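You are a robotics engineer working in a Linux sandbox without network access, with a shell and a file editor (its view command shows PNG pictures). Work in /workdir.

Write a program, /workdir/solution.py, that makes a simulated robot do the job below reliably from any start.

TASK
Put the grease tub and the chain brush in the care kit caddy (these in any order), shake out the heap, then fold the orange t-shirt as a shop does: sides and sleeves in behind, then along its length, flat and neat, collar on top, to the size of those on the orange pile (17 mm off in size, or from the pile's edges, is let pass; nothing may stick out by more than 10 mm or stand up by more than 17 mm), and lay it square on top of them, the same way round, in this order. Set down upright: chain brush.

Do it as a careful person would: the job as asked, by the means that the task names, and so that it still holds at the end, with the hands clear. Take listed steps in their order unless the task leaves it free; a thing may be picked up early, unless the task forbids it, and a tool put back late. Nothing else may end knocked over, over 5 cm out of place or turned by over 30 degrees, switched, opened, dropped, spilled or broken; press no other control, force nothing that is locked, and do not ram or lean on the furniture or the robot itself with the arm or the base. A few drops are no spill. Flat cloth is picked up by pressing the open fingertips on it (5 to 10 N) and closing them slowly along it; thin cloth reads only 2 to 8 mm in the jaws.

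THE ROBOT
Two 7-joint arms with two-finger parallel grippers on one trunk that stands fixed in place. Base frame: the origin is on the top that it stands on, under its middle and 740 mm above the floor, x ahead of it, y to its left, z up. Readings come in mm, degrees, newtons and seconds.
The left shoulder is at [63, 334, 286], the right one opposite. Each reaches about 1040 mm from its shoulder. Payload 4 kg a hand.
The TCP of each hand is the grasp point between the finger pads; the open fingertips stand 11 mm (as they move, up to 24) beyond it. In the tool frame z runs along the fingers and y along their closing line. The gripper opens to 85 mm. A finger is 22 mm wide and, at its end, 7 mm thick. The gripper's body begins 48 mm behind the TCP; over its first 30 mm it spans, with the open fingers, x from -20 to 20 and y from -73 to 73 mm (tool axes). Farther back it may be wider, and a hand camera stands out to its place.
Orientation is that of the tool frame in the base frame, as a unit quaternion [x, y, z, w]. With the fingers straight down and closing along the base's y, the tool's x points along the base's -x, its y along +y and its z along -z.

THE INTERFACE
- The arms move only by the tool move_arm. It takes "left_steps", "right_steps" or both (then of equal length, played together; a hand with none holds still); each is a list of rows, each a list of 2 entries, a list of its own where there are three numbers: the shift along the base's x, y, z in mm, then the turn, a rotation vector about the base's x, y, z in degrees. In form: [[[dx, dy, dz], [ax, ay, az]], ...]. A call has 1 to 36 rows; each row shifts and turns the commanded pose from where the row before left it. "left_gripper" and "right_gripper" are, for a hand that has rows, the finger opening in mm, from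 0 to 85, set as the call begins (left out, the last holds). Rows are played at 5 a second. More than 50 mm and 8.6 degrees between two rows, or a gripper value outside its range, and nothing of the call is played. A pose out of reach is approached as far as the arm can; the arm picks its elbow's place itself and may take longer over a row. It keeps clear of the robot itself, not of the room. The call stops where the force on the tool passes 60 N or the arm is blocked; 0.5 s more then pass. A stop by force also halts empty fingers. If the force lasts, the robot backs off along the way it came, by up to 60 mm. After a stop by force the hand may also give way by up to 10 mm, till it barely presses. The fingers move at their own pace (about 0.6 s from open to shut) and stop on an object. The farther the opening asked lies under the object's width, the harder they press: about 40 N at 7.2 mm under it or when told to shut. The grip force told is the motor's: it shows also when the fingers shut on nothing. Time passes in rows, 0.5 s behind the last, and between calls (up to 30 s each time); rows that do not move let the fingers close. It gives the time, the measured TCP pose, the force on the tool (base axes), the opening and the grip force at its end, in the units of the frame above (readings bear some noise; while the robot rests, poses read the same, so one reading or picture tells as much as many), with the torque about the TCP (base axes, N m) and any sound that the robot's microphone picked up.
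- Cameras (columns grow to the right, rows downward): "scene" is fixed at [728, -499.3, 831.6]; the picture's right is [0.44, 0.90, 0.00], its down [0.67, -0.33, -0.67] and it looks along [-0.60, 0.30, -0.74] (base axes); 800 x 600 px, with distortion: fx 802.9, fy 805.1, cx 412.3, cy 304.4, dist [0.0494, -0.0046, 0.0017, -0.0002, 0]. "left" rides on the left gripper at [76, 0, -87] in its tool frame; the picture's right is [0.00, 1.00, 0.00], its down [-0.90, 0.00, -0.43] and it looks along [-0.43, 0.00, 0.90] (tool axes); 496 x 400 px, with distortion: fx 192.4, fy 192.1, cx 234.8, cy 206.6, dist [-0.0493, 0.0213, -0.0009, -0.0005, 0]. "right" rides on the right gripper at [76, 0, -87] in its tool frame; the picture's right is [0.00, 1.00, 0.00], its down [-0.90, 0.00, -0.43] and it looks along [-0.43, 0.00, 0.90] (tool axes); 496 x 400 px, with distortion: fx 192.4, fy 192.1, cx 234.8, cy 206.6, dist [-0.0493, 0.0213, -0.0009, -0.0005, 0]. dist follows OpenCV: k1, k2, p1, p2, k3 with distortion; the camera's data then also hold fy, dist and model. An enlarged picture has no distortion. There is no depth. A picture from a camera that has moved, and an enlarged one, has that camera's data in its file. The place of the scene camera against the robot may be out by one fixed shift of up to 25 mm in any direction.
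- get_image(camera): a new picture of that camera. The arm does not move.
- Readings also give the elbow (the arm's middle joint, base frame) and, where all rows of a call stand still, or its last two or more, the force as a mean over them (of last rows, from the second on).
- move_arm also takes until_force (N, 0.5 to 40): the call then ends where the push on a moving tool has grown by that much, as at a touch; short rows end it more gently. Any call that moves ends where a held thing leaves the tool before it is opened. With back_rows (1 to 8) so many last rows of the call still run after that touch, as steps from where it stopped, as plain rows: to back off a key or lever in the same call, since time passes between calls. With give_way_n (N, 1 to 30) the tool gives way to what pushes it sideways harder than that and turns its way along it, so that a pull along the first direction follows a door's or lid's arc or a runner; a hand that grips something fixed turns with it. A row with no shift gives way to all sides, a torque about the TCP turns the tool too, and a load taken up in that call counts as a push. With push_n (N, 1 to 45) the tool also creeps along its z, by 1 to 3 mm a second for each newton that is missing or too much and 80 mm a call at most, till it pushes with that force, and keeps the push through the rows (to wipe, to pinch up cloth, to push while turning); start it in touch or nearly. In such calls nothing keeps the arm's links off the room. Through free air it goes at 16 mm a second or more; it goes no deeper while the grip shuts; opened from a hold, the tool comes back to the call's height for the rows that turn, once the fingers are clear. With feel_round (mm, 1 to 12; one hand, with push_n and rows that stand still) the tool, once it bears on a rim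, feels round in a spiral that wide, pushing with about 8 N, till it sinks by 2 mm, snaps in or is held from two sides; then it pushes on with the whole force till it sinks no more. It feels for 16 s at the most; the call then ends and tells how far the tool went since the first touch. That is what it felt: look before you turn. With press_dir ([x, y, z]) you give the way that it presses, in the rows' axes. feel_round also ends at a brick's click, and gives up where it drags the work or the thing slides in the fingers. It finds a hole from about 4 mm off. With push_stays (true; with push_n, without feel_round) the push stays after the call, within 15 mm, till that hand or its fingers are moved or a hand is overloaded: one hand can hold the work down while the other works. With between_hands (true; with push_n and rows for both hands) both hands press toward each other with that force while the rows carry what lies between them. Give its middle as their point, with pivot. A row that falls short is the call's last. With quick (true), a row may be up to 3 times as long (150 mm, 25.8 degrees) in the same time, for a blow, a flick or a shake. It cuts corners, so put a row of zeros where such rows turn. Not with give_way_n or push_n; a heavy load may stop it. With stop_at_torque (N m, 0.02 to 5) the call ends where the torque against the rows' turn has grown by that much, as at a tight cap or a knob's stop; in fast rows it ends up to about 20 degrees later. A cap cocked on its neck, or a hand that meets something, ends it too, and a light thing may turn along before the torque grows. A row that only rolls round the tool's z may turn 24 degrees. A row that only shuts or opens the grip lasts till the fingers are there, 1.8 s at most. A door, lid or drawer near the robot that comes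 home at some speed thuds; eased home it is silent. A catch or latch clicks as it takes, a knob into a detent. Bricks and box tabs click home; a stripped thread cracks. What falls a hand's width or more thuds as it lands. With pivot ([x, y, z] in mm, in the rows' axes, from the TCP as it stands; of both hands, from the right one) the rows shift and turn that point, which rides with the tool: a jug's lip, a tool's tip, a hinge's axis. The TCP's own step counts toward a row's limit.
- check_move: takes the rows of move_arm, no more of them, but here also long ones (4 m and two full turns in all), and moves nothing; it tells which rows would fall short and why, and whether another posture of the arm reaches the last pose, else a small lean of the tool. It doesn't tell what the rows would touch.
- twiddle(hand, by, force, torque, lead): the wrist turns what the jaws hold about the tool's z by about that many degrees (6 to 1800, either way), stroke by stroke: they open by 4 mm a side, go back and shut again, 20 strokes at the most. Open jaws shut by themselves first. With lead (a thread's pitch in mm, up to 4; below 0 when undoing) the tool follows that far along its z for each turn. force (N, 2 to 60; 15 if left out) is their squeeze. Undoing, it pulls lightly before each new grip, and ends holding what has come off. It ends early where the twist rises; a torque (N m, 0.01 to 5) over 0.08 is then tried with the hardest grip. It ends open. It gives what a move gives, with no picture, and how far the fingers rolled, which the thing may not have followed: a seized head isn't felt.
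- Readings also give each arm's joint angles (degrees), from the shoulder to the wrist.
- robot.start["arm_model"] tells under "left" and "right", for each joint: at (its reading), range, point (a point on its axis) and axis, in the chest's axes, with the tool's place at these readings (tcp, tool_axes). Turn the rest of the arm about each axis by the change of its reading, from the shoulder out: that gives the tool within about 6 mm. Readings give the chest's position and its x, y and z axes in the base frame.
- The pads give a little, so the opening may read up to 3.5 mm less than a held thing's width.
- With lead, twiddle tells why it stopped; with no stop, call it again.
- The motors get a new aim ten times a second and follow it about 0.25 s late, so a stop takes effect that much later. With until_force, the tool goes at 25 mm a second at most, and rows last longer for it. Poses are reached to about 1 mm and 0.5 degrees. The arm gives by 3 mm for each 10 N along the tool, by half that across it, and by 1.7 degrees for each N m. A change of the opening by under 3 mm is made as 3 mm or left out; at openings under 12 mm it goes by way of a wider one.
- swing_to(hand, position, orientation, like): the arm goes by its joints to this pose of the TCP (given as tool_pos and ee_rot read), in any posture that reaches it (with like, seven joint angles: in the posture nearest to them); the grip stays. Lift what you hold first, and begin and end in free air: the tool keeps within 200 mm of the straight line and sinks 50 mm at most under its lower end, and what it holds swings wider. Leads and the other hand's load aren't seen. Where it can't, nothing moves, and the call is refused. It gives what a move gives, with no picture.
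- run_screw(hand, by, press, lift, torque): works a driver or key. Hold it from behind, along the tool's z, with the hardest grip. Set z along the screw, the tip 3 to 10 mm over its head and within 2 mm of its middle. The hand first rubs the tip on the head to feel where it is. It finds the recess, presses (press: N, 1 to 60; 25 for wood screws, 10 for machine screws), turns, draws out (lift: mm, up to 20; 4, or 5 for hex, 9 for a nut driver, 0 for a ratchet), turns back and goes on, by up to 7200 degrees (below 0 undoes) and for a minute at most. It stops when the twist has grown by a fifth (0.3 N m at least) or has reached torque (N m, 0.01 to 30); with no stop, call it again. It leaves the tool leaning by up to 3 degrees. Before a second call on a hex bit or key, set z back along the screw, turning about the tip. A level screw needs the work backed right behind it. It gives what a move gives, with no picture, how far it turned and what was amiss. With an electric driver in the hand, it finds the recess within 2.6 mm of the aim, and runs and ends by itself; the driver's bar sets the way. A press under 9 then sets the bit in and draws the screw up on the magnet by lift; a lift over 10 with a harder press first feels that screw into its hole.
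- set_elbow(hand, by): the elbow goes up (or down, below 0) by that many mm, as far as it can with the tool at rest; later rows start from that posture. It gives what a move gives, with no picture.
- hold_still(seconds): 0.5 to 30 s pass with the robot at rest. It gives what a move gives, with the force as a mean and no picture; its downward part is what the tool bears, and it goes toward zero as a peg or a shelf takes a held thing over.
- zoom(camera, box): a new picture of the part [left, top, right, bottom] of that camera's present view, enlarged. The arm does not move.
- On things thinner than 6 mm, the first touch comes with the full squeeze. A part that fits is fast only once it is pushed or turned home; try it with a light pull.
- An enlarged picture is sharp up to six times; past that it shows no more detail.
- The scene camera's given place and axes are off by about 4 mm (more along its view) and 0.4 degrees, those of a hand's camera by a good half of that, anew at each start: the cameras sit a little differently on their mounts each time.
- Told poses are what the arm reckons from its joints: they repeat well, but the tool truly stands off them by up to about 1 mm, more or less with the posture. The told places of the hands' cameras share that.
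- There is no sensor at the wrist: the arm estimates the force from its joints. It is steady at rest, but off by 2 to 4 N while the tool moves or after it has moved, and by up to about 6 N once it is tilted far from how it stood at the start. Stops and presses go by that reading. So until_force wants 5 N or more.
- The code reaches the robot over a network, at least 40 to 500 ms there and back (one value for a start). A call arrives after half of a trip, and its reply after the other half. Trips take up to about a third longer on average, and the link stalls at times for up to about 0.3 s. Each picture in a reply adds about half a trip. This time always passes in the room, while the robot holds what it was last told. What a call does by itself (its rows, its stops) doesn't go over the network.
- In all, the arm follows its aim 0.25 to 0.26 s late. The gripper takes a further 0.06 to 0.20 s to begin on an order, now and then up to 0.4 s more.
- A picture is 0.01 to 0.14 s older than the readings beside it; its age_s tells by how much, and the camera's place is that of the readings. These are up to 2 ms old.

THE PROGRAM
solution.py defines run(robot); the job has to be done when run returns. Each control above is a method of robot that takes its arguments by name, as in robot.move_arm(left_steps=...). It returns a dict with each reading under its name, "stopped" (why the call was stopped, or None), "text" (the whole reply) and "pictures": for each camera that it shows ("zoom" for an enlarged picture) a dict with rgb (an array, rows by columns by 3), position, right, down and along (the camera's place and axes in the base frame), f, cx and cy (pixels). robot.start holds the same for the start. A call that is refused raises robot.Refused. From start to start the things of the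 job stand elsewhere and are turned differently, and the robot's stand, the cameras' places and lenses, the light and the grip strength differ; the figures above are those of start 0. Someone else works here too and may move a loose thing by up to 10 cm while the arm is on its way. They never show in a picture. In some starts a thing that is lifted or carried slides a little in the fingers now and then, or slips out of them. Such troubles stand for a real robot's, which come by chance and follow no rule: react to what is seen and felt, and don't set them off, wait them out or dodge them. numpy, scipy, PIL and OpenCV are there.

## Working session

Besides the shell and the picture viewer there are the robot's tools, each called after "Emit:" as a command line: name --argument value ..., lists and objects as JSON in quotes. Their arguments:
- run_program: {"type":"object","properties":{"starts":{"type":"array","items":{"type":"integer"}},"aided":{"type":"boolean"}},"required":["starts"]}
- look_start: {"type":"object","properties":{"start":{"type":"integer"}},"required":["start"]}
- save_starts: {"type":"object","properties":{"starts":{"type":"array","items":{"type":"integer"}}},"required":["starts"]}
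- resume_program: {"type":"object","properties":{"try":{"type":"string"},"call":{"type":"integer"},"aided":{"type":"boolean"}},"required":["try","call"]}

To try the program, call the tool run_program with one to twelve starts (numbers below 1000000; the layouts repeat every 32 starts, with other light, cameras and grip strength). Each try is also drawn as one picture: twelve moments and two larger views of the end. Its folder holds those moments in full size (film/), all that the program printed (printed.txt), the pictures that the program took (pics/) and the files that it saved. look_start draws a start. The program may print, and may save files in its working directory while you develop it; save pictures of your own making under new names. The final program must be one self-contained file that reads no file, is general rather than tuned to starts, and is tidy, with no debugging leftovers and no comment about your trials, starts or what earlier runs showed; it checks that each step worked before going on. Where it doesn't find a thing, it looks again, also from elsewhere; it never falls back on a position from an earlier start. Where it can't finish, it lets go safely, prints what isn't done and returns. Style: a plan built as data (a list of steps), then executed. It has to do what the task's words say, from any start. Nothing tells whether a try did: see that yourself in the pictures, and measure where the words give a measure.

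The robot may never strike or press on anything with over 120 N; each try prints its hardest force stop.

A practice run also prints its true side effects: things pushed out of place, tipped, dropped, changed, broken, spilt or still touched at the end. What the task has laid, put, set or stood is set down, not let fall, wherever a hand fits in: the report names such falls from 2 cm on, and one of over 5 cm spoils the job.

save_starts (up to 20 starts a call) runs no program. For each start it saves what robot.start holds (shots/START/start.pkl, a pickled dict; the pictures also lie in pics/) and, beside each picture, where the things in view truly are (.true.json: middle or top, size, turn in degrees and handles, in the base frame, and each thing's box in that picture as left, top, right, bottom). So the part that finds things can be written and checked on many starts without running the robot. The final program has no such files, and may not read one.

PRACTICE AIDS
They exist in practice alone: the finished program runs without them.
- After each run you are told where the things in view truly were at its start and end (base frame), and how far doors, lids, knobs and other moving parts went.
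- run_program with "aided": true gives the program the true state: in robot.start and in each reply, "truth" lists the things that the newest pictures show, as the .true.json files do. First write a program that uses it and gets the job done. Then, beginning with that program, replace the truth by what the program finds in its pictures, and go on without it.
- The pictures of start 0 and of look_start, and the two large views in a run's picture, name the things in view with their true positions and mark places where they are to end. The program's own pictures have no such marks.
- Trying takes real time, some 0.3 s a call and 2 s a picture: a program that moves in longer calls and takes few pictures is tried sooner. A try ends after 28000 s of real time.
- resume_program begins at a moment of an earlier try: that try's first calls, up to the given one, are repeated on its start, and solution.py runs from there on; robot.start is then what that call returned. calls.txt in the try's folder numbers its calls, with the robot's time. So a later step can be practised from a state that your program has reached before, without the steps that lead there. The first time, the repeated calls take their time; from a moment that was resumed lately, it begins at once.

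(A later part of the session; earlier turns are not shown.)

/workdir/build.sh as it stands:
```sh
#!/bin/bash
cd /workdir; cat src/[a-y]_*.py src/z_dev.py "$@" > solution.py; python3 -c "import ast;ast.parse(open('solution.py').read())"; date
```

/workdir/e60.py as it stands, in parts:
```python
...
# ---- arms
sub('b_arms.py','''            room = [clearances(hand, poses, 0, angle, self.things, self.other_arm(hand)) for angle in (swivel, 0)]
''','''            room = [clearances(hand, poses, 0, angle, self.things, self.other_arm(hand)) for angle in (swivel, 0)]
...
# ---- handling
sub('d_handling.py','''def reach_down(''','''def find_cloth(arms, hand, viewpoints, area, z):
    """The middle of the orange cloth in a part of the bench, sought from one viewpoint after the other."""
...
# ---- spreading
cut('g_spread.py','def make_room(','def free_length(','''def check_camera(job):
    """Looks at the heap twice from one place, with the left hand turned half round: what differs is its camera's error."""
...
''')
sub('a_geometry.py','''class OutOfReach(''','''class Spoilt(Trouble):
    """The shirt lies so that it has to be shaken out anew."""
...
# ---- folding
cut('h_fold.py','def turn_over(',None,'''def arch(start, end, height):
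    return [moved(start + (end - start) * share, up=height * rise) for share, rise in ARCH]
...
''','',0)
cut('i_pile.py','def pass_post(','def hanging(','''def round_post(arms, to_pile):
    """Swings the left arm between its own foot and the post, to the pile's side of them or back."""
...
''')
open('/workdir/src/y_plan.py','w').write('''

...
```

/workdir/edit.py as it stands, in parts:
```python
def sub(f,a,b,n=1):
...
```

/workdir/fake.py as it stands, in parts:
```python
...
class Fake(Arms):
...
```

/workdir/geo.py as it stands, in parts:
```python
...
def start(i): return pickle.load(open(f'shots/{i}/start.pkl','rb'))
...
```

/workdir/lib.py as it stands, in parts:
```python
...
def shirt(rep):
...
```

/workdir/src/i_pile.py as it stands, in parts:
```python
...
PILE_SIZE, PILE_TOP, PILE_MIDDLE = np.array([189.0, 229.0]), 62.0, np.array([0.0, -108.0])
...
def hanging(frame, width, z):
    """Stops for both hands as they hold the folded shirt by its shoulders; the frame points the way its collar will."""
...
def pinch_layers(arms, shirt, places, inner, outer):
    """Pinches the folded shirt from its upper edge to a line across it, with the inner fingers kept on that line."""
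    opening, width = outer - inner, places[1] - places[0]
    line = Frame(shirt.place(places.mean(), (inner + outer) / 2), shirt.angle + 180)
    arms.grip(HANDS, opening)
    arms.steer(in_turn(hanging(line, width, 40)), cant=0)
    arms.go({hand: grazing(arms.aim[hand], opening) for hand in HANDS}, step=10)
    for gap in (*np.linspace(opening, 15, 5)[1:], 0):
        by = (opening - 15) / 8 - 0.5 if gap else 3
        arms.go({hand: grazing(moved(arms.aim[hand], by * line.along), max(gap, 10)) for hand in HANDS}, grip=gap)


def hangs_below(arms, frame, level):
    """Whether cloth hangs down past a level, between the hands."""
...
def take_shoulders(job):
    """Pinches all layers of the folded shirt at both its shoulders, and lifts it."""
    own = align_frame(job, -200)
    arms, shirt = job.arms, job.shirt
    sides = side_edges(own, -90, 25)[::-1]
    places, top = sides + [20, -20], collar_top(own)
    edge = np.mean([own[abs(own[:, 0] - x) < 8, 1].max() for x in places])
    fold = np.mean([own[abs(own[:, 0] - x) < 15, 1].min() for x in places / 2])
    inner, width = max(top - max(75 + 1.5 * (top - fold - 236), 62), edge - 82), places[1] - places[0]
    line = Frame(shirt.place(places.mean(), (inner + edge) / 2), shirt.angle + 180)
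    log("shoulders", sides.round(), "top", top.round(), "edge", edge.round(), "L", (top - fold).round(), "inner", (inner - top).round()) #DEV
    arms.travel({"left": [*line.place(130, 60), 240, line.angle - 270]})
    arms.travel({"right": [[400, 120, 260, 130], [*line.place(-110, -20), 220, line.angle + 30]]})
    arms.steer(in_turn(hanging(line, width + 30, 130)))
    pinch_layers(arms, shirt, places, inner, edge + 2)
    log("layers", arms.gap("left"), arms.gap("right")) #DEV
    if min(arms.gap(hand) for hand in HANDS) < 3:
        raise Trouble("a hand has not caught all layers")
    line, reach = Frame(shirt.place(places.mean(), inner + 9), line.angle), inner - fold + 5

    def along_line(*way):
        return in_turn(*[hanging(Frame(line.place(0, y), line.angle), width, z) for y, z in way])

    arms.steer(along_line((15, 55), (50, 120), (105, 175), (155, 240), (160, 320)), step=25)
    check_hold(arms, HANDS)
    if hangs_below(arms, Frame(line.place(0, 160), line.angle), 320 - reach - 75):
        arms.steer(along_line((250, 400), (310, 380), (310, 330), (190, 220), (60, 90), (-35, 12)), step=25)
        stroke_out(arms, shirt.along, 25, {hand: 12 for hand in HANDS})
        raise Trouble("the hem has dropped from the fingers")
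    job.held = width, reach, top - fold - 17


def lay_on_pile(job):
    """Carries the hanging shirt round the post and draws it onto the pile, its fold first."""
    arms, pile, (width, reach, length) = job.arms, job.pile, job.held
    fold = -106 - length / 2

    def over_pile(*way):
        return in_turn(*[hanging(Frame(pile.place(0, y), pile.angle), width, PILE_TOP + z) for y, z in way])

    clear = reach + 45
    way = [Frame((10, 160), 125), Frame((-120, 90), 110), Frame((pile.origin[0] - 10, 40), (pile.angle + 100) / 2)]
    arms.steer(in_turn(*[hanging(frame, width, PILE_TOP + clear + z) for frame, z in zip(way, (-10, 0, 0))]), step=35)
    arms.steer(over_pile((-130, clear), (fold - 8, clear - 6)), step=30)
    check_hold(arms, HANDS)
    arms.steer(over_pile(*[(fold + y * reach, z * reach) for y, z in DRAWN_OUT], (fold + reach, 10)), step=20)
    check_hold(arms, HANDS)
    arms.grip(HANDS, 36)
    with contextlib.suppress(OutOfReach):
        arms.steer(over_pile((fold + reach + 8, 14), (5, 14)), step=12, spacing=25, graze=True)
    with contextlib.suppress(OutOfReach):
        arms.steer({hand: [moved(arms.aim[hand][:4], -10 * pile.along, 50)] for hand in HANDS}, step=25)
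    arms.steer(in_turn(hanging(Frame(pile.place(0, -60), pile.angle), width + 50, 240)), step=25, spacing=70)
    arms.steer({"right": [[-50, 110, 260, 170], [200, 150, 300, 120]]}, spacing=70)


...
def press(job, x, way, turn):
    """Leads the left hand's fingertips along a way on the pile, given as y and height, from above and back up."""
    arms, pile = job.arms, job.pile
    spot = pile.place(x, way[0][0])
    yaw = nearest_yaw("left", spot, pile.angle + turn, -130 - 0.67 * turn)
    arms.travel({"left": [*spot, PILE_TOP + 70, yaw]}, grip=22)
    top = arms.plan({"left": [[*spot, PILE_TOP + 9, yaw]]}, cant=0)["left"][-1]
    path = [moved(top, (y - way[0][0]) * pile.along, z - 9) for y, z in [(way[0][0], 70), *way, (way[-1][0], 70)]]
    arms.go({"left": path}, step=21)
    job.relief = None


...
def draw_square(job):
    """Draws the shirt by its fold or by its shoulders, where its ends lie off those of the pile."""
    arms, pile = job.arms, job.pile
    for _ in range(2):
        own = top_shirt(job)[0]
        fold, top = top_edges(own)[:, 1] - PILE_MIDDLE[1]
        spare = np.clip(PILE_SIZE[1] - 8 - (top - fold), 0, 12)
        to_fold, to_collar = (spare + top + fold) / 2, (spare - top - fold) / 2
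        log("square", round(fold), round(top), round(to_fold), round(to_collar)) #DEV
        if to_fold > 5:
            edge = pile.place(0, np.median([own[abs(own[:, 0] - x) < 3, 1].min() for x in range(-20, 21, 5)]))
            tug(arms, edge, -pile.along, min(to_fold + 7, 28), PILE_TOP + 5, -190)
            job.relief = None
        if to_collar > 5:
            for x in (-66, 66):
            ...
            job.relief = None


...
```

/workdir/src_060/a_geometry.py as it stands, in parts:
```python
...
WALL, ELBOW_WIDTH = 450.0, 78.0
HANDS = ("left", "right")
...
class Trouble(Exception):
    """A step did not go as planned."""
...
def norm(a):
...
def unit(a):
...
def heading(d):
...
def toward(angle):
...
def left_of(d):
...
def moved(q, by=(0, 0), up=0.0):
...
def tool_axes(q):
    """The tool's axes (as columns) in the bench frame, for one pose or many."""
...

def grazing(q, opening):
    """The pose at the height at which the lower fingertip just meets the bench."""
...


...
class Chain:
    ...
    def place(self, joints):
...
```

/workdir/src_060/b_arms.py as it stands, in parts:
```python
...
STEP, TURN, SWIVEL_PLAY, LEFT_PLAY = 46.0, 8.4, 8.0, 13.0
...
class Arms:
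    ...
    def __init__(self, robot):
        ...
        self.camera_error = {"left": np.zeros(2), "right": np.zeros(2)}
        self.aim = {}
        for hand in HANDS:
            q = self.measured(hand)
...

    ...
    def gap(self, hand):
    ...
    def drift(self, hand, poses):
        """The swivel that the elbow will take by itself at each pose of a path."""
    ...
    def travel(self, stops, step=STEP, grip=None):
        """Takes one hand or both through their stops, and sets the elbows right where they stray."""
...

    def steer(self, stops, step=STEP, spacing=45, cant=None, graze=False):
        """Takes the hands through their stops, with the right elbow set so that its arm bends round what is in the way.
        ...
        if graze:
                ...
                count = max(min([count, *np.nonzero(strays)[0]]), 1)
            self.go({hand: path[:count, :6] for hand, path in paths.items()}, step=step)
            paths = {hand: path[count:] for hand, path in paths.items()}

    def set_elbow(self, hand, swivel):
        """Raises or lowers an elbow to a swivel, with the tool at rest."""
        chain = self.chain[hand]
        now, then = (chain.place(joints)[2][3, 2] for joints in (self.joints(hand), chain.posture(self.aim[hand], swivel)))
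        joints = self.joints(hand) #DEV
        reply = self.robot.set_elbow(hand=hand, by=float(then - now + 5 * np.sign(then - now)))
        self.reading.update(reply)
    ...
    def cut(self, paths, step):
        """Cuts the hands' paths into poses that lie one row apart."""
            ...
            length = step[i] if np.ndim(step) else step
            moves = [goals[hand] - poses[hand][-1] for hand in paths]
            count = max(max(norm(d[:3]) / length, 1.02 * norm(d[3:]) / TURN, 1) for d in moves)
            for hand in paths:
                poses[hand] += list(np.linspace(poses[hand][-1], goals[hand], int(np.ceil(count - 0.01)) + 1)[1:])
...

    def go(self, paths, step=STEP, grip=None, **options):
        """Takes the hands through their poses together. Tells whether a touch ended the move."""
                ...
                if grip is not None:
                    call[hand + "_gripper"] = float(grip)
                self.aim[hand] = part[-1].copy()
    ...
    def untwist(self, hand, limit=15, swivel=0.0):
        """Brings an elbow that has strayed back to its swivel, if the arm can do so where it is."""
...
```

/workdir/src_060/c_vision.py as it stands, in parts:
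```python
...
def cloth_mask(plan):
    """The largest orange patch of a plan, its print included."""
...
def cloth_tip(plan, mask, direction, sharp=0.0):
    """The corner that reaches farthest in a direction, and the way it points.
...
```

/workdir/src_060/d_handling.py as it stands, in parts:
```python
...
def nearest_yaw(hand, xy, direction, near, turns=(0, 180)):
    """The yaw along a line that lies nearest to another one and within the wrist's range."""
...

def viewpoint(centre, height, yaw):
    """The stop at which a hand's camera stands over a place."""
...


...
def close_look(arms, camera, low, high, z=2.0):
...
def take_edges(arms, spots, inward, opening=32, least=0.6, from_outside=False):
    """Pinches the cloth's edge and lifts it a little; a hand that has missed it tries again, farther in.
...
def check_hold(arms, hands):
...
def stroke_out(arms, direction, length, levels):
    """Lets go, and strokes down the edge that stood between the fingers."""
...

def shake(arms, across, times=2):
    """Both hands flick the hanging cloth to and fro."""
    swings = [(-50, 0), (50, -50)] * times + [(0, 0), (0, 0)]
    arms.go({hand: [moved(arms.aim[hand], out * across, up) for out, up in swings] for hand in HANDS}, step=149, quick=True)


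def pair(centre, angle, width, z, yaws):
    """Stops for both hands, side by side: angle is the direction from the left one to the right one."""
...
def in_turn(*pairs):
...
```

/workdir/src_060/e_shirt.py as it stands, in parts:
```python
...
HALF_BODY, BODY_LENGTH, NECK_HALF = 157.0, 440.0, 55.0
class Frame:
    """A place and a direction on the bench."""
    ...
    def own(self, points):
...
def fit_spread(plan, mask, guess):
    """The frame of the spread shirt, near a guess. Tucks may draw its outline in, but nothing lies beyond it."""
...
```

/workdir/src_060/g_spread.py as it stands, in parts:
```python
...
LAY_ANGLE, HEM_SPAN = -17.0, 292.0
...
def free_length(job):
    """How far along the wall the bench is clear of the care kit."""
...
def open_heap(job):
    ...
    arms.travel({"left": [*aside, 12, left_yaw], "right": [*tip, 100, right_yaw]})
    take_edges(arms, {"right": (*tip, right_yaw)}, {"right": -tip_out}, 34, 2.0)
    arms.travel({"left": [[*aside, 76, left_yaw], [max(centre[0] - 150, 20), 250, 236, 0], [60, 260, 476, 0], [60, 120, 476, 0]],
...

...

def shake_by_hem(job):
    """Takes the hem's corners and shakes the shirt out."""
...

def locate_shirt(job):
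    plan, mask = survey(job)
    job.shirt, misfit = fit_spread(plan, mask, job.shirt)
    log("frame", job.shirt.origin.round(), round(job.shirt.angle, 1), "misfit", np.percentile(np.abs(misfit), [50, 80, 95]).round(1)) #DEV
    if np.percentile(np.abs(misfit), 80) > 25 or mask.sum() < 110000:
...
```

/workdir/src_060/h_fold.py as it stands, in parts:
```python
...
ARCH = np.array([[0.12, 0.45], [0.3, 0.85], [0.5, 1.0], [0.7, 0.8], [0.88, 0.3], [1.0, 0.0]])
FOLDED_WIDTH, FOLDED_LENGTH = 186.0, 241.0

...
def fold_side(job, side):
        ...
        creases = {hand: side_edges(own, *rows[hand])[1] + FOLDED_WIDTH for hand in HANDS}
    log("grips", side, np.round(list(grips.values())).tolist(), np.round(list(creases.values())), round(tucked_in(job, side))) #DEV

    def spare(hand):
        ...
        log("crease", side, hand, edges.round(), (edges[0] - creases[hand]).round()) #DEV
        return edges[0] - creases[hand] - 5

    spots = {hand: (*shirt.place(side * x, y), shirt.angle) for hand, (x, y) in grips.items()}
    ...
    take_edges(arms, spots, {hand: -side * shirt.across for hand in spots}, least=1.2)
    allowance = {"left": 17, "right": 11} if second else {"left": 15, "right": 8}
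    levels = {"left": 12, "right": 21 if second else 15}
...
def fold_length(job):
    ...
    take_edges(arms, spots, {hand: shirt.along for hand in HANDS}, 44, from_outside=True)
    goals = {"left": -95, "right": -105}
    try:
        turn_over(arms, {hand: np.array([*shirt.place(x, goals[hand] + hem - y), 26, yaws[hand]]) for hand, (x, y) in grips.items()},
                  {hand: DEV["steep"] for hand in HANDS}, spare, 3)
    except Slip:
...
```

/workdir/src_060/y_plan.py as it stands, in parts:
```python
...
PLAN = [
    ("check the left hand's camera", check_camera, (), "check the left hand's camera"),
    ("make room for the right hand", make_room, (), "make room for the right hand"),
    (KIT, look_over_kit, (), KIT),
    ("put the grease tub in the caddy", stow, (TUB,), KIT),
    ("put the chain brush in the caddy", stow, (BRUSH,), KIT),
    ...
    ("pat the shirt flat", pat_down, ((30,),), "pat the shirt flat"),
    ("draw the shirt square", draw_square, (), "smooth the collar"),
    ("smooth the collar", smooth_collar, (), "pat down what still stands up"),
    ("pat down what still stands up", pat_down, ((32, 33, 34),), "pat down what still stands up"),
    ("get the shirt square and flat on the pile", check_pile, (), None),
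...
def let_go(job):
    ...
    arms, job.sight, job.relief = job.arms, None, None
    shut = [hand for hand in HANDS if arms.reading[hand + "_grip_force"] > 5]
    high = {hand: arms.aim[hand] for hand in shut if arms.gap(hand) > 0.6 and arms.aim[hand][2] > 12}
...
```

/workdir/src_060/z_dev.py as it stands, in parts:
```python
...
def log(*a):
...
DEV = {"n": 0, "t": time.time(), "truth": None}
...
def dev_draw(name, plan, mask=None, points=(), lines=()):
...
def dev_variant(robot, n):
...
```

```bash
cd /workdir; cat > /tmp/e.py <<'E'
from edit import *
# arms
sub('b_arms.py','''        self.aim = {}
''','''        self.aim, self.opening = {}, {hand: self.gap(hand) for hand in HANDS}
''')
sub('b_arms.py','''                    call[hand + "_gripper"] = float(grip)''','''                    call[hand + "_gripper"] = self.opening[hand] = float(grip)''')
sub('b_arms.py','cant=None, graze=False):','cant=None, graze=False, tries=3):')
sub('b_arms.py','''            self.go({hand: path[:count, :6] for hand, path in paths.items()}, step=step)
            paths =''','''            try:
                self.go({hand: path[:count, :6] for hand, path in paths.items()}, step=step)
            except OutOfReach:
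                if tries == 1:
                    raise
                reached = np.argmin(norm(paths["right"][:count, :3] - self.aim["right"][:3]))
                rest = {hand: path[min(reached + 1, len(path) - 1):, :4] for hand, path in paths.items()}
                return self.steer(rest, step, spacing / 2, cant, tries=tries - 1)
            paths =''')
# heap
sub('d_handling.py','''def viewpoint(''','''def level_yaw(arms, hand, spot, yaw):
    """The yaw, near a given one, at which a hand that has to lean meets the bench most evenly with both fingers."""
    def unevenness(turn):
        q = arms.plan({hand: [[*spot, 0, yaw + turn]]}, cant=0)[hand][-1]
        return abs(q[4:] @ left_of(toward(q[3]))) + 0.15 * abs(turn)

    return yaw + min((0, 12, 24, 36), key=unevenness)


def viewpoint(''')
sub('g_spread.py','''    take_edges(arms, {"right": (*tip, right_yaw)}, {"right": -tip_out}, 34, 2.0)''','''    right_yaw = level_yaw(arms, "right", tip, right_yaw)
    take_edges(arms, {"right": (*tip, right_yaw)}, {"right": -0.3 * tip_out}, 34, 2.0)''')
cut('g_spread.py','def shake_by_hem','def locate_shirt','''def take_hem(arms, plan, mask, outward):
    """Pinches the corners of the hem, which points in the given direction."""
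    corners = {hand: cloth_tip(plan, mask, outward + 0.6 * side * left_of(outward), 1)[0] for hand, side in zip(HANDS, (1, -1))}
    dev_draw("hem", plan, mask, list(corners.values())) #DEV
    log("hem span", norm(corners["right"] - corners["left"])) #DEV
    along = unit(corners["right"] - corners["left"])
    spots = {hand: (*(corners[hand] + side * 12 * along - left_of(along)), heading(along) + turn)
             for hand, side, turn in (("left", 1, 0), ("right", -1, 180))}
    arms.travel({hand: [u, v, 130, yaw] for hand, (u, v, yaw) in spots.items()})
    arms.untwist("right")
    take_edges(arms, spots, {hand: -left_of(along) for hand in HANDS})


def by_hem(centre, z, turn=LAY_ANGLE - 90, width=HEM_SPAN):
    """Stops for both hands as they hold the hem."""
    return pair(centre, turn, width, z, (turn, turn + 180))


def shake_by_hem(job):
    """Takes the hem's corners, shakes the shirt out and turns it to hang across the bench."""
    arms = job.arms
    arms.travel({"left": [moved(arms.aim["left"][:4], up=120), viewpoint((200, 320), 380, -90)],
                 "right": [moved(arms.aim["right"][:4], up=140), [440, 150, 200, 100]]})
    plan = close_look(arms, "left", (-30, 200), (450, WALL))
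    take_hem(arms, plan, cloth_mask(plan), toward(90))
    middle = min(190, free_length(job) - 215)
    arms.travel(in_turn(by_hem((middle, 340), 150, 0, HEM_SPAN - 7), by_hem((middle, 300), 480, 0)))
    shake(arms, toward(90))
    check_hold(arms, HANDS)
    arms.travel(in_turn(by_hem((200, 230), 480, -20), by_hem((200, 230), 480, -40), by_hem((200, 220), 480, -60),
                        by_hem((215, 210), 480, -80), by_hem((250, 190), 480, -95)))


def lay_face_down(job):
    """Lays the hanging shirt along the bench, collar first, and once more if it is found to lie elsewhere."""
    arms = job.arms
    line = Frame((np.interp(free_length(job), [353, 403, 503], [-42, -15, 60]), 243), LAY_ANGLE)
    way = [by_hem(line.place(x, y), z) for x, y, z in ((0, 300, 360), (15, 140, 225), (10, 30, 80), (0, -12, 6))]
    planned = Frame(line.place(13, 405), LAY_ANGLE + 1.5)
    for last_pass in (False, False, True):
        arms.travel(by_hem(line.place(0, 350), 470))
        arms.travel(in_turn(by_hem(line.place(0, 410), 450), by_hem(line.place(0, 410), 425)), step=15)
        arms.travel(in_turn(*way), step=45)
        check_hold(arms, HANDS)
        stroke_out(arms, -line.along, 18, {hand: 7 for hand in HANDS})
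        arms.go({hand: moved(arms.aim[hand], up=30) for hand in HANDS}, step=10)
        job.shirt = planned
        locate_shirt(job)
        off = norm(job.shirt.place(0, [0, -BODY_LENGTH]) - planned.place(0, [0, -BODY_LENGTH]))
        log("off", off.round()) #DEV
        if DEV.pop("relay", 0): off += 50 #DEV
        if last_pass or np.all(off < [45, 30]):
            return
        take_hem(arms, *job.sight, -job.shirt.along)
        arms.travel(in_turn(*way[-2::-1], by_hem(line.place(0, 330), 470)))
        shake(arms, line.along, 1)


''')
sub('g_spread.py','''    job.shirt, misfit = fit_spread(plan, mask, job.shirt)
''','''    drift = plan.grid[mask].mean(0) - job.shirt.place(0, -208)
    log("drift", drift.round()) #DEV
    job.shirt, misfit = fit_spread(plan, mask, Frame(job.shirt.origin + drift * (norm(drift) > 30), job.shirt.angle))
''')
# folds
sub('h_fold.py','186.0, 241.0','186.0, 258.0')
sub('h_fold.py','''        return edges[0] - creases[hand] - 5
''','''        return edges[0] - (edges[1] + FOLDED_WIDTH + bulge[hand] if second else creases[hand] + 20)
''')
sub('h_fold.py','''    log("grips", side,''','''    bulge = {"left": 2, "right": 8}
    log("grips", side,''')
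sub('h_fold.py','{"left": 17, "right": 11} if second','{"left": 15, "right": 17} if second')
sub('h_fold.py','{"left": -95, "right": -105}','{"left": -99, "right": -109}')
sub('h_fold.py','DEV["steep"]','0.85')
# pile
sub('i_pile.py','hanging(line, width, 40)), cant=0)','hanging(line, width, 40)), cant=-4)')
sub('i_pile.py','edge = np.mean([own[abs(own[:, 0] - x) < 8, 1].max() for x in places])','edge = max(own[abs(own[:, 0] - x) < 9, 1].max() for x in places)')
cut('i_pile.py','''    log("layers"''','def lay_on_pile','''    line, reach = Frame(shirt.place(places.mean(), inner + 9), line.angle), inner - fold + 5

    def lead(*way):
        arms.steer(in_turn(*[hanging(Frame(line.place(0, y), line.angle), width, z) for y, z in way]), step=25)

    def all_layers():
        log("layers", arms.gap("left"), arms.gap("right")) #DEV
        return min(arms.gap(hand) for hand in HANDS) > 3.2

    way_back = [(0, 10)]
    if all_layers():
        lead((15, 55), (50, 120))
        way_back = [(15, 55), (-5, 12)]
    if all_layers():
        lead((105, 175), (155, 240), (160, 320))
        way_back = [(250, 400), (310, 380), (310, 330), (190, 220), (60, 90), (-35, 12)]
    if all_layers() and not hangs_below(arms, Frame(line.place(0, 160), line.angle), 320 - reach - 75):
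        job.held = width, reach, top - fold - 16
        return
    lead(*way_back)
    stroke_out(arms, shirt.along, 25, {hand: 12 for hand in HANDS})
    raise Trouble("a hand does not hold all layers")


''')
sub('i_pile.py','(fold + reach, 10)), step=20)','(fold + reach, 10)), step=20, spacing=22)')
cut('i_pile.py','    spot = pile.place(x, way[0][0])','    job.relief = None','''    (first, _), (last, _) = way[0], way[-1]
    yaw = nearest_yaw("left", pile.place(x, first), pile.angle + turn, -130 - 0.67 * turn)
    arms.travel({"left": [*pile.place(x, first), PILE_TOP + 70, yaw]}, grip=22)
    end = grazing(arms.plan({"left": [[*pile.place(x, last), PILE_TOP + 9, yaw]]}, cant=0)["left"][-1], 22)
    arms.go({"left": [moved(end, (y - last) * pile.along, PILE_TOP + z + 1) for y, z in [(first, 70), *way, (last, 70)]]}, step=21)
''')
sub('i_pile.py','''        spare = np.clip(PILE_SIZE[1] - 8 - (top - fold), 0, 12)
''','''        spare = np.clip(PILE_SIZE[1] - 8 - (top - fold), 0, 12)
        if spare < 7 and max(-fold, top) < PILE_SIZE[1] / 2 + 7 and min(-fold, top) > PILE_SIZE[1] / 2 - 13:
            return
''')
sub('i_pile.py','if to_fold > 5:','if to_fold > 4:')
sub('i_pile.py','if to_collar > 5:','if to_collar > 6:')
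sub('y_plan.py','''    ("draw the shirt square", draw_square, (), "smooth the collar"),
    ("smooth the collar", smooth_collar, (), "pat down what still stands up"),
''','''    ("smooth the collar", smooth_collar, (), "draw the shirt square"),
    ("draw the shirt square", draw_square, (), "pat down what still stands up"),
''')
sub('y_plan.py','if arms.reading[hand + "_grip_force"] > 5]','if arms.opening[hand] < max(arms.gap(hand) - 3, 1)]')
E
python3 - <<'E'
import sys; sys.path.insert(0,'/workdir'); exec(open('/tmp/e.py').read())
E
cat > /tmp/t.py <<'E'
src=open('/workdir/fake.py').read().split("if __name__")[0]; exec(src)
for l,r in (([124,258,12,0],[186,381,100,105]),([125,291,12,-21],[227,384,100,83]),([260,262,12,-6],[340,379,100,95]),([154,251,12,0],[215,375,100,100]),([196,255,12,-7],[270,374,100,95])):
    A=Fake({'left':[*l,0,0],'right':[355,250,250,100,0,0]},{'left':0,'right':-9}); A.g['right']=40; A.untwist=lambda *a:0
    A.travel({'left':l,'right':r}); y=level_yaw(A,'right',r[:2],r[3])
    for yaw in (r[3],y):
        q=A.plan({'right':[[*r[:2],55,yaw],[*r[:2],0,yaw]]},34,cant=0)['right'][-1]; print(q.round(),'cant %.0f'%(q[4:]@left_of(toward(q[3]))),end=' | ')
    print(A.aim['left'].round())
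E
python3 /tmp/t.py; python3 fakeB.py 1 100 101 103 14 | cut -c1-300
```

```text
[186. 381.   0. 105. -21.  21.] cant 15 | [186. 381.   0. 141. -16.   9.] cant 3 | [124. 258.  12.   0.   2.   3.]
[227. 384.   0.  83. -12.  21.] cant 14 | [227. 384.   0. 107. -12.  21.] cant 5 | [125. 291.  12. -21.   4.   0.]
[340. 379.   0.  95. -17.  17.] cant 15 | [340. 379.   0. 131.  -9.   9.] cant 1 | [260. 262.  12.  -6.   2.   3.]
[215. 375.   0. 100. -13.  13.] cant 10 | [215. 375.   0. 136.  -9.   9.] cant -0 | [154. 251.  12.   0.   4.   7.]
[270. 374.   0.  95. -13.  13.] cant 12 | [270. 374.   0. 131.  -9.   9.] cant 1 | [196. 255.  12.  -7.   2.   3.]
100 [-143.   19.] 66 26 4s [] {'l.otherarm':(-2,[-250,-36,94,-204,27,-7],-3),'r.otherarm':(-2,[-113,-97,94,156,11,-21],-71),'r.post':(-26,[-120,-106,258,159,-6,-41],-30)}
1 [-174.   32.] 82 19 4s [] {'r.post':(-4,[-115,-86,109,172,0,-37],-34)}
14 [-222.   45.] 89 17 4s [] {'r.post':(2,[-150,-118,256,179,0,-30],-32)}
101 [-233.   20.] 113 13 4s [] {'r.post':(0,[-115,-67,127,203,7,-28],-29)}
103 [-233.  138.] 113 15 4s [] {'l.otherarm':(-2,[-219,-86,253,-157,5,0],0),'r.otherarm':(-2,[-81,-28,253,203,12,-30],-19)}
```

```bash
cd /workdir; cat replay.py; cat > ex31.py <<'E'


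_run = run
def run(robot):
    v = dev_variant(robot, 4); DEV["relay"] = v == 0; log("variant", v)
    _run(robot)
E
cat > ex31r.py <<'E'


_run = run
def run(robot):
    DEV["relay"] = 0
    PLAN[:] = [p for p in PLAN if p[1] is not stow]
    _run(robot)
E
./build.sh ex31r.py; time python3 replay.py 060_start26 2>&1 | tail; grep -E "^(==|TROUBLE|off|drift|layers|square|edges)" /tmp/rp/log.txt | cut -c1-100 | tail -42
```

```text
"replay.py RUN_start [first step]: runs solution.py on a kinematic stand-in that answers with the recorded pictures of the nearest step"
import sys,os,re,glob,pickle,cv2,numpy as np
r='/workdir/runs/'+sys.argv[1]; os.makedirs('/tmp/rp',exist_ok=True); os.chdir('/tmp/rp'); os.system('rm -f /tmp/rp/*')
G={}; exec(compile(open('/workdir/solution.py').read(),'solution.py','exec'),G); globals().update({k:v for k,v in G.items() if not k.startswith('__')})
L=open(r+'/log.txt').read(); steps=[(m[0],int(m[1])) for m in re.findall(r'== (.*) call \d+ pic (\d+)',L)]
P={}
for f in sorted(glob.glob(r+'/p*.pkl')):
    d=pickle.load(open(f,'rb')); d['pic']['rgb']=cv2.imdecode(d['pic']['rgb'],1); P[int(f[-7:-4])]=d
ALIAS={"make room at the shirt's shoulders":"lift the folded shirt","check the left hand's camera":"open the heap"}
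class Robot:
    class Refused(Exception): pass
    def __init__(s):
        s.start=pickle.load(open('/workdir/shots/%d/start.pkl'%(int(r.split('start')[1])%32),'rb')); s.r=dict(s.start); s.ch={h:Chain(h,s.start['arm_model'][h]) for h in HANDS}
    def step(s): return [l for l in open('log.txt') if l.startswith('==')][-1][3:].split(' call')[0]
    def out(s): return {**{k:v for k,v in s.r.items() if k not in('pictures','truth')},'stopped':None,'text':'time_s','time_s':0}
    def pose(s,h): return pose_from_reading(s.r[h+'_tool_pos'],s.r[h+'_ee_rot'])
    def move_arm(s,**k):
        for h in HANDS:
            for d,a in k.get(h+'_steps',[]):
                assert np.linalg.norm(d)<=(150 if k.get('quick') else 50) and np.linalg.norm(a)<=(25.8 if k.get('quick') else 8.6),(d,a)
                s.r[h+'_tool_pos']=np.add(s.r[h+'_tool_pos'],d); s.r[h+'_ee_rot']=(Rotation.from_rotvec(a,degrees=True)*Rotation.from_quat(s.r[h+'_ee_rot'])).as_quat()
                j=np.array(s.r[h+'_joint angles'])
                for _ in range(3): j=s.ch[h].nearer(j,s.pose(h))
                s.r[h+'_joint angles']=j
            if h+'_gripper' in k:
                g=k[h+'_gripper']; assert 0<=g<=85,g; s.r[h+'_finger_gap']=g or (7 if 'lift' in s.step() else 3); s.r[h+'_grip_force']=0 if g else 40
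        return s.out()
    def swing_to(s,hand,position,orientation,like):
        s.r.update({hand+'_tool_pos':position,hand+'_ee_rot':orientation,hand+'_joint angles':like}); return s.out()
    def set_elbow(s,hand,by):
        ch=s.ch[hand]; q=s.pose(hand); j=np.array(s.r[hand+'_joint angles']); z=ch.place(j)[2][3,2]+by; sw=ch.swivel(j)
        q[3]=in_range(hand,q,q[3]); s.r[hand+'_joint angles']=min((ch.posture(q,a*(np.sign(sw) if hand=='left' else -1)) for a in range(0,70,8)),key=lambda j:abs(ch.place(j)[2][3,2]-z)); return s.out()
    def get_image(s,camera,zoom=False):
        name=s.step(); name=name if name in dict(steps) else ALIAS.get(name,name); i=[n for n,_ in steps].index(name) if name in dict(steps) else None
        lo,hi=(steps[i][1],(steps[i+1][1] if i+1<len(steps) else 999)) if i is not None else (steps[-1][1]-6,999)
        at=s.pose(camera)[:3] if camera in HANDS else 0
        c=[n for n in P if lo<n<=hi and (n%1==0)] or [lo]
        n=min(c,key=lambda n:np.linalg.norm(P[n]['aim'][P[n]['camera']][:3]-at)+300*(P[n]['camera']!=camera)+50*((P[n]['pic'].get('dist') is None or not np.any(P[n]['pic']['dist']))!=zoom))
        return {**s.out(),'pictures':{camera:P[n]['pic'],'zoom':P[n]['pic']}}
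    def zoom(s,camera,box): return s.get_image(camera,True)
_h=G['hangs_below']; G['hangs_below']=lambda *a:_h(*a) and False
G['run'](Robot())
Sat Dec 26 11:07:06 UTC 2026
  File "solution.py", line 1504, in hangs_below
    view = arms.look("scene")
  File "solution.py", line 517, in look
    reply = self.robot.get_image(camera=camera)
  File "/workdir/replay.py", line 38, in get_image
    n=min(c,key=lambda n:np.linalg.norm(P[n]['aim'][P[n]['camera']][:3]-at)+300*(P[n]['camera']!=camera)+50*((P[n]['pic'].get('dist') is None or not np.any(P[n]['pic']['dist']))!=zoom))
  File "/workdir/replay.py", line 38, in <lambda>
    n=min(c,key=lambda n:np.linalg.norm(P[n]['aim'][P[n]['camera']][:3]-at)+300*(P[n]['camera']!=camera)+50*((P[n]['pic'].get('dist') is None or not np.any(P[n]['pic']['dist']))!=zoom))
                                        ~~~~~~~~~~~^^^^^^^^^^^^^^^^
KeyError: 'scene'
== check the left hand's camera call 0 pic 0
== make room for the right hand call 8 pic 5
== find the care kit call 9 pic 5
== open the heap call 13 pic 7
== shake the shirt by its sleeves call 30 pic 10
== shake the shirt by its hem call 41 pic 12
== lay the shirt face down call 51 pic 14
drift [-8. 10.]
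off [ 9. 11.]
== stretch the sleeves call 60 pic 16
drift [-6.  3.]
== fold the first side in call 69 pic 18
== fold the second side in call 85 pic 22
== fold the shirt along its length call 98 pic 26
== find the pile call 112 pic 28
== make room at the shirt's shoulders call 121 pic 31
== lift the folded shirt call 135 pic 35
layers 7 7
layers 7 7
layers 7 7
real	0m12.441s
user	0m12.466s
sys	0m0.211s
```

```bash
cd /workdir; sed -i "s/P\[n\]\['aim'\]\[P\[n\]\['camera'\]\]\[:3\]-at/P[n]['aim'].get(P[n]['camera'],np.zeros(3))[:3]-at/" replay.py; sed -i 's/DEV\["relay"\] = 0/DEV["relay"] = 1/' ex31r.py; ./build.sh ex31r.py; time python3 replay.py 060_start26 2>&1 | tail; grep -E "^(==|TROUBLE|off|drift|layers|square|edges)" /tmp/rp/log.txt | cut -c1-100 | tail -16; awk '/== lay the shirt face/{c=1} /== stretch/{c=0} c==1' /tmp/rp/log.txt | sed 's/ r *[0-9]* t[0-9.]*//' | cut -c1-150 | sed -n '15,42p'
```

```text
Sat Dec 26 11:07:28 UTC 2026
    ~~~~~~~~~~~^^^^^^^^^^^^^^^^^^^^^^^^^^^^^^^^^^^^^^^^^^^^^^^^^^^^^^^^
  File "solution.py", line 389, in travel
    self.go({hand: path[:count] for hand, path in paths.items()}, step=step, grip=grip)
    ~~~~~~~^^^^^^^^^^^^^^^^^^^^^^^^^^^^^^^^^^^^^^^^^^^^^^^^^^^^^^^^^^^^^^^^^^^^^^^^^^^^
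  File "solution.py", line 462, in go
    reply = self.robot.move_arm(**call)
  File "/workdir/replay.py", line 20, in move_arm
    assert np.linalg.norm(d)<=(150 if k.get('quick') else 50) and np.linalg.norm(a)<=(25.8 if k.get('quick') else 8.6),(d,a)
           ^^^^^^^^^^^^^^^^^^^^^^^^^^^^^^^^^^^^^^^^^^^^^^^^^^^^^^^^^^^^^^^^^^^^^^^^^^^^^^^^^^^^^^^^^^^^^^^^^^^^^^^^^^^
AssertionError: ([10.98762407151782, 1.899255709443819, 2.467190574936467], [5.386236860607519, 5.4732967492598545, -4.444059499452052])
== check the left hand's camera call 0 pic 0
== make room for the right hand call 8 pic 5
== find the care kit call 9 pic 5
== open the heap call 13 pic 7
== shake the shirt by its sleeves call 30 pic 10
== shake the shirt by its hem call 41 pic 12
== lay the shirt face down call 51 pic 14
drift [-8. 10.]
off [ 9. 11.]
#58 r 18 [450, -40, 260, 20, 0, 0] e0.0 F [0, 0, 0] gap 24.0  sw0 q -5 -8 0 118 0 69 -20 
#59 pic 15 left 
#60 pic 16 left zoom
drift [-8. 10.]
frame [377. 146.] -15.8 misfit [ 3.2  9.4 10.4]
off [ 9. 11.]
hem span 305.9673722471378
#61 l 28 [-39, 125, 165, 53, 0, 0] e0.0 F [0, 0, 0] gap 24.0  sw0 q 97 -3 7 134 0 48 -97 
#61 r 28 [69, 331, 146, 224, 0, 0] e0.0 F [0, 0, 0] gap 24.0  sw-34 q 44 48 -45 72 33 72 89 
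#62 swing left [ 98.  -3.   8. 135.   1.  49. -98.] [ 89.  -3.  -0. 134.  -0.  49. -97.] 0 [0. 0. 0. 0. 0. 0.]  gap 24.0
#63 swing right [ 45.  48. -45.  72.  34.  73.  89.] [ 67.  40.   1.  73.  -1.  66. 113.] 0 [0. 0. 0. 0. 0. 0.]  gap 24.0
#64 l  4 [-68, 114, 130, 73, 0, 0] e0.0 F [0, 0, 0] gap 24.0  sw0 q 92 0 -4 139 0 39 -125 
#64 r  4 [15, 384, 130, 253, 0, 8] e0.0 F [0, 0, 0] gap 24.0  sw-3 q 69 45 -3 67 7 60 132 
#65 l  5 [-68, 114, 2, 73, 3, 13] e0.0 F [0, 0, 0] gap 32.0  sw0 q 111 32 0 142 27 17 -166 
#65 r  5 [15, 384, 1, 253, 0, 8] e0.0 F [0, 0, 0] gap 32.0  sw-3 q 69 54 -2 73 8 44 131 
#66 l  2 [-68, 114, 2, 73, 3, 13] e0.0 F [0, 0, 0] gap 3  sw0 q 111 32 0 142 27 17 -166 
#66 r  2 [15, 384, 1, 253, 0, 8] e0.0 F [0, 0, 0] gap 3  sw-3 q 69 54 -2 73 8 44 131 
#67 l  2 [-68, 114, 12, 73, 3, 13] e0.0 F [0, 0, 0] gap 3  sw1 q 109 30 -1 141 26 19 -164 
#67 r  2 [15, 384, 11, 253, 0, 8] e0.0 F [0, 0, 0] gap 3  sw-3 q 69 54 -2 73 8 45 131 
real	0m6.967s
user	0m6.979s
sys	0m0.187s
```

```bash
cd /workdir; cat > /tmp/e.py <<'E'
import sys; sys.path.insert(0,'/workdir')
from edit import *
sub('a_geometry.py','''def grazing(''','''def turn_between(start, end):
    """How far the tool would turn from one pose to another, at its fastest rate on the way."""
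    axes = Rotation.from_matrix(tool_axes(np.linspace(start, end, 9)))
    return 8 * np.degrees((axes[1:] * axes[:-1].inv()).magnitude().max())


def grazing(''')
sub('b_arms.py','''            moves = [goals[hand] - poses[hand][-1] for hand in paths]
            count = max(max(norm(d[:3]) / length, 1.02 * norm(d[3:]) / TURN, 1) for d in moves)
''','''            moves = [(poses[hand][-1], goals[hand]) for hand in paths]
            count = max(max(norm(end[:3] - start[:3]) / length, turn_between(start, end) / TURN, 1) for start, end in moves)
''')
cut('g_spread.py','def take_hem','    arms.travel({hand: [u, v, 130','''def take_hem(arms, plan, mask, outward, rightward):
    """Pinches the corners of the hem, given the way it faces and the way from the left hand to the right one."""
    corners = {hand: cloth_tip(plan, mask, outward + 0.6 * side * rightward, 1)[0] for hand, side in zip(HANDS, (-1, 1))}
    dev_draw("hem", plan, mask, list(corners.values())) #DEV
    log("hem span", norm(corners["right"] - corners["left"])) #DEV
    along = unit(corners["right"] - corners["left"])
    spots = {hand: (*(corners[hand] + side * 12 * along - outward), heading(along) + turn)
             for hand, side, turn in (("left", 1, 0), ("right", -1, 180))}
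''')
sub('g_spread.py','{hand: -left_of(along) for hand in HANDS})','{hand: -outward for hand in HANDS})')
sub('g_spread.py','cloth_mask(plan), toward(90))','cloth_mask(plan), toward(90), toward(0))')
sub('g_spread.py','-job.shirt.along)','-job.shirt.along, -job.shirt.across)')
E
python3 /tmp/e.py; ./build.sh ex31r.py; time python3 replay.py 060_start26 2>&1 | tail; grep -E "^(==|TROUBLE|off|drift|layers|square|edges)" /tmp/rp/log.txt | cut -c1-100 | tail -12; awk '/== lay the shirt face/{c=1} /== stretch/{c=0} c==1' /tmp/rp/log.txt | sed 's/ r *[0-9]* t[0-9.]*//; s/e0.0 F .0, 0, 0.//' | cut -c1-150 | sed -n '21,38p'
```

```text
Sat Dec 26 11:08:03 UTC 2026
Done: the tub and the brush are in the caddy, and the folded shirt lies on the pile.
layers 7 7
layers 7 7
layers 7 7
== lay the shirt on the pile call 173 pic 38
== pat the shirt flat call 194 pic 38
edges [[-86.0, -208.0], [94.0, 7.0]] high 35.0
== smooth the collar call 209 pic 44
edges [[-84.0, -214.0], [90.0, -8.0]] high 26.0
== draw the shirt square call 222 pic 50
edges [[-85.0, -210.0], [93.0, 7.0]] high 28.0
== pat down what still stands up call 231 pic 56
== get the shirt square and flat on the pile call 231 pic 56
hem span 305.9673722471378
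#61 l 14 [15, 384, 130, -107, 0, 8]  gap 24.0  sw-2 q 71 2 46 140 10 36 117 
#61 r 14 [-68, 114, 130, 73, 0, 0]  gap 24.0  sw-30 q 63 38 -47 96 32 60 -93 
#62 swing right [ 64.  39. -48.  96.  32.  60. -94.] [ 94.  30.   1.  97.  -1.  53. -65.] 0 [0. 0. 0. 0. 0. 0.]  gap 24.0
#63 l  5 [15, 384, 1, -107, -9, 9]  gap 32.0  sw-15 q 53 35 28 141 -19 13 142 
#63 r  5 [-68, 114, -1, 73, 0, 0]  gap 32.0  sw0 q 93 42 0 103 -1 33 -64 
#64 l  2 [15, 384, 1, -107, -9, 9]  gap 3  sw-15 q 53 35 28 141 -19 13 142 
#64 r  2 [-68, 114, -1, 73, 0, 0]  gap 3  sw0 q 93 42 0 103 -1 33 -64 
#65 l  2 [15, 384, 11, -107, -9, 9]  gap 3  sw-15 q 55 33 30 141 -18 16 141 
#65 r  2 [-68, 114, 9, 73, 0, 0]  gap 3  sw0 q 93 41 0 103 -1 34 -64 
#66 l 16 [342, 286, 470, -107, 13, 0]  gap 3  sw-26 q 63 25 43 44 -22 102 119 
#66 r 16 [257, 7, 470, 73, 2, 3]  gap 3  sw-8 q 74 -16 11 85 6 108 -33 
#67 l  4 [342, 286, 470, -107, 13, 0]  gap 3 {'quick': True} sw-27 q 63 25 45 44 -23 102 120 
#67 r  4 [257, 7, 470, 73, 2, 3]  gap 3 {'quick': True} sw-7 q 72 -16 10 85 6 108 -32 
#68 l  1 [361, 280, 470, -107, 13, 0]  gap 3  sw-29 q 61 29 44 38 -25 105 118 
#68 r  1 [276, 1, 470, 73, 2, 3]  gap 3  sw-11 q 72 -17 12 85 7 108 -29 
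#69 l  8 [419, 263, 425, -107, 18, 0]  gap 3  sw-29 q 64 31 44 45 -26 91 118 
#69 r  8 [333, -16, 425, 73, 0, 0]  gap 3  sw-22 q 71 -20 24 94 8 104 -18 
real	0m25.072s
user	0m24.965s
sys	0m0.365s
```

```bash
cd /workdir; python3 - <<'E'
from edit import *
sub('g_spread.py','''        arms.travel(in_turn(*way[-2::-1], by_hem(line.place(0, 330), 470)))
        shake(arms, line.along, 1)
''','''        arms.travel(in_turn(*way[-2::-1]), step=35)
''')
sub('d_handling.py','def shake(arms, across, times=2):','def shake(arms, across):')
sub('d_handling.py','* times +','* 2 +')
E
./build.sh ex31.py; rm -rf src_061; cp -r src src_061
```

```text
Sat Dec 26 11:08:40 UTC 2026
```

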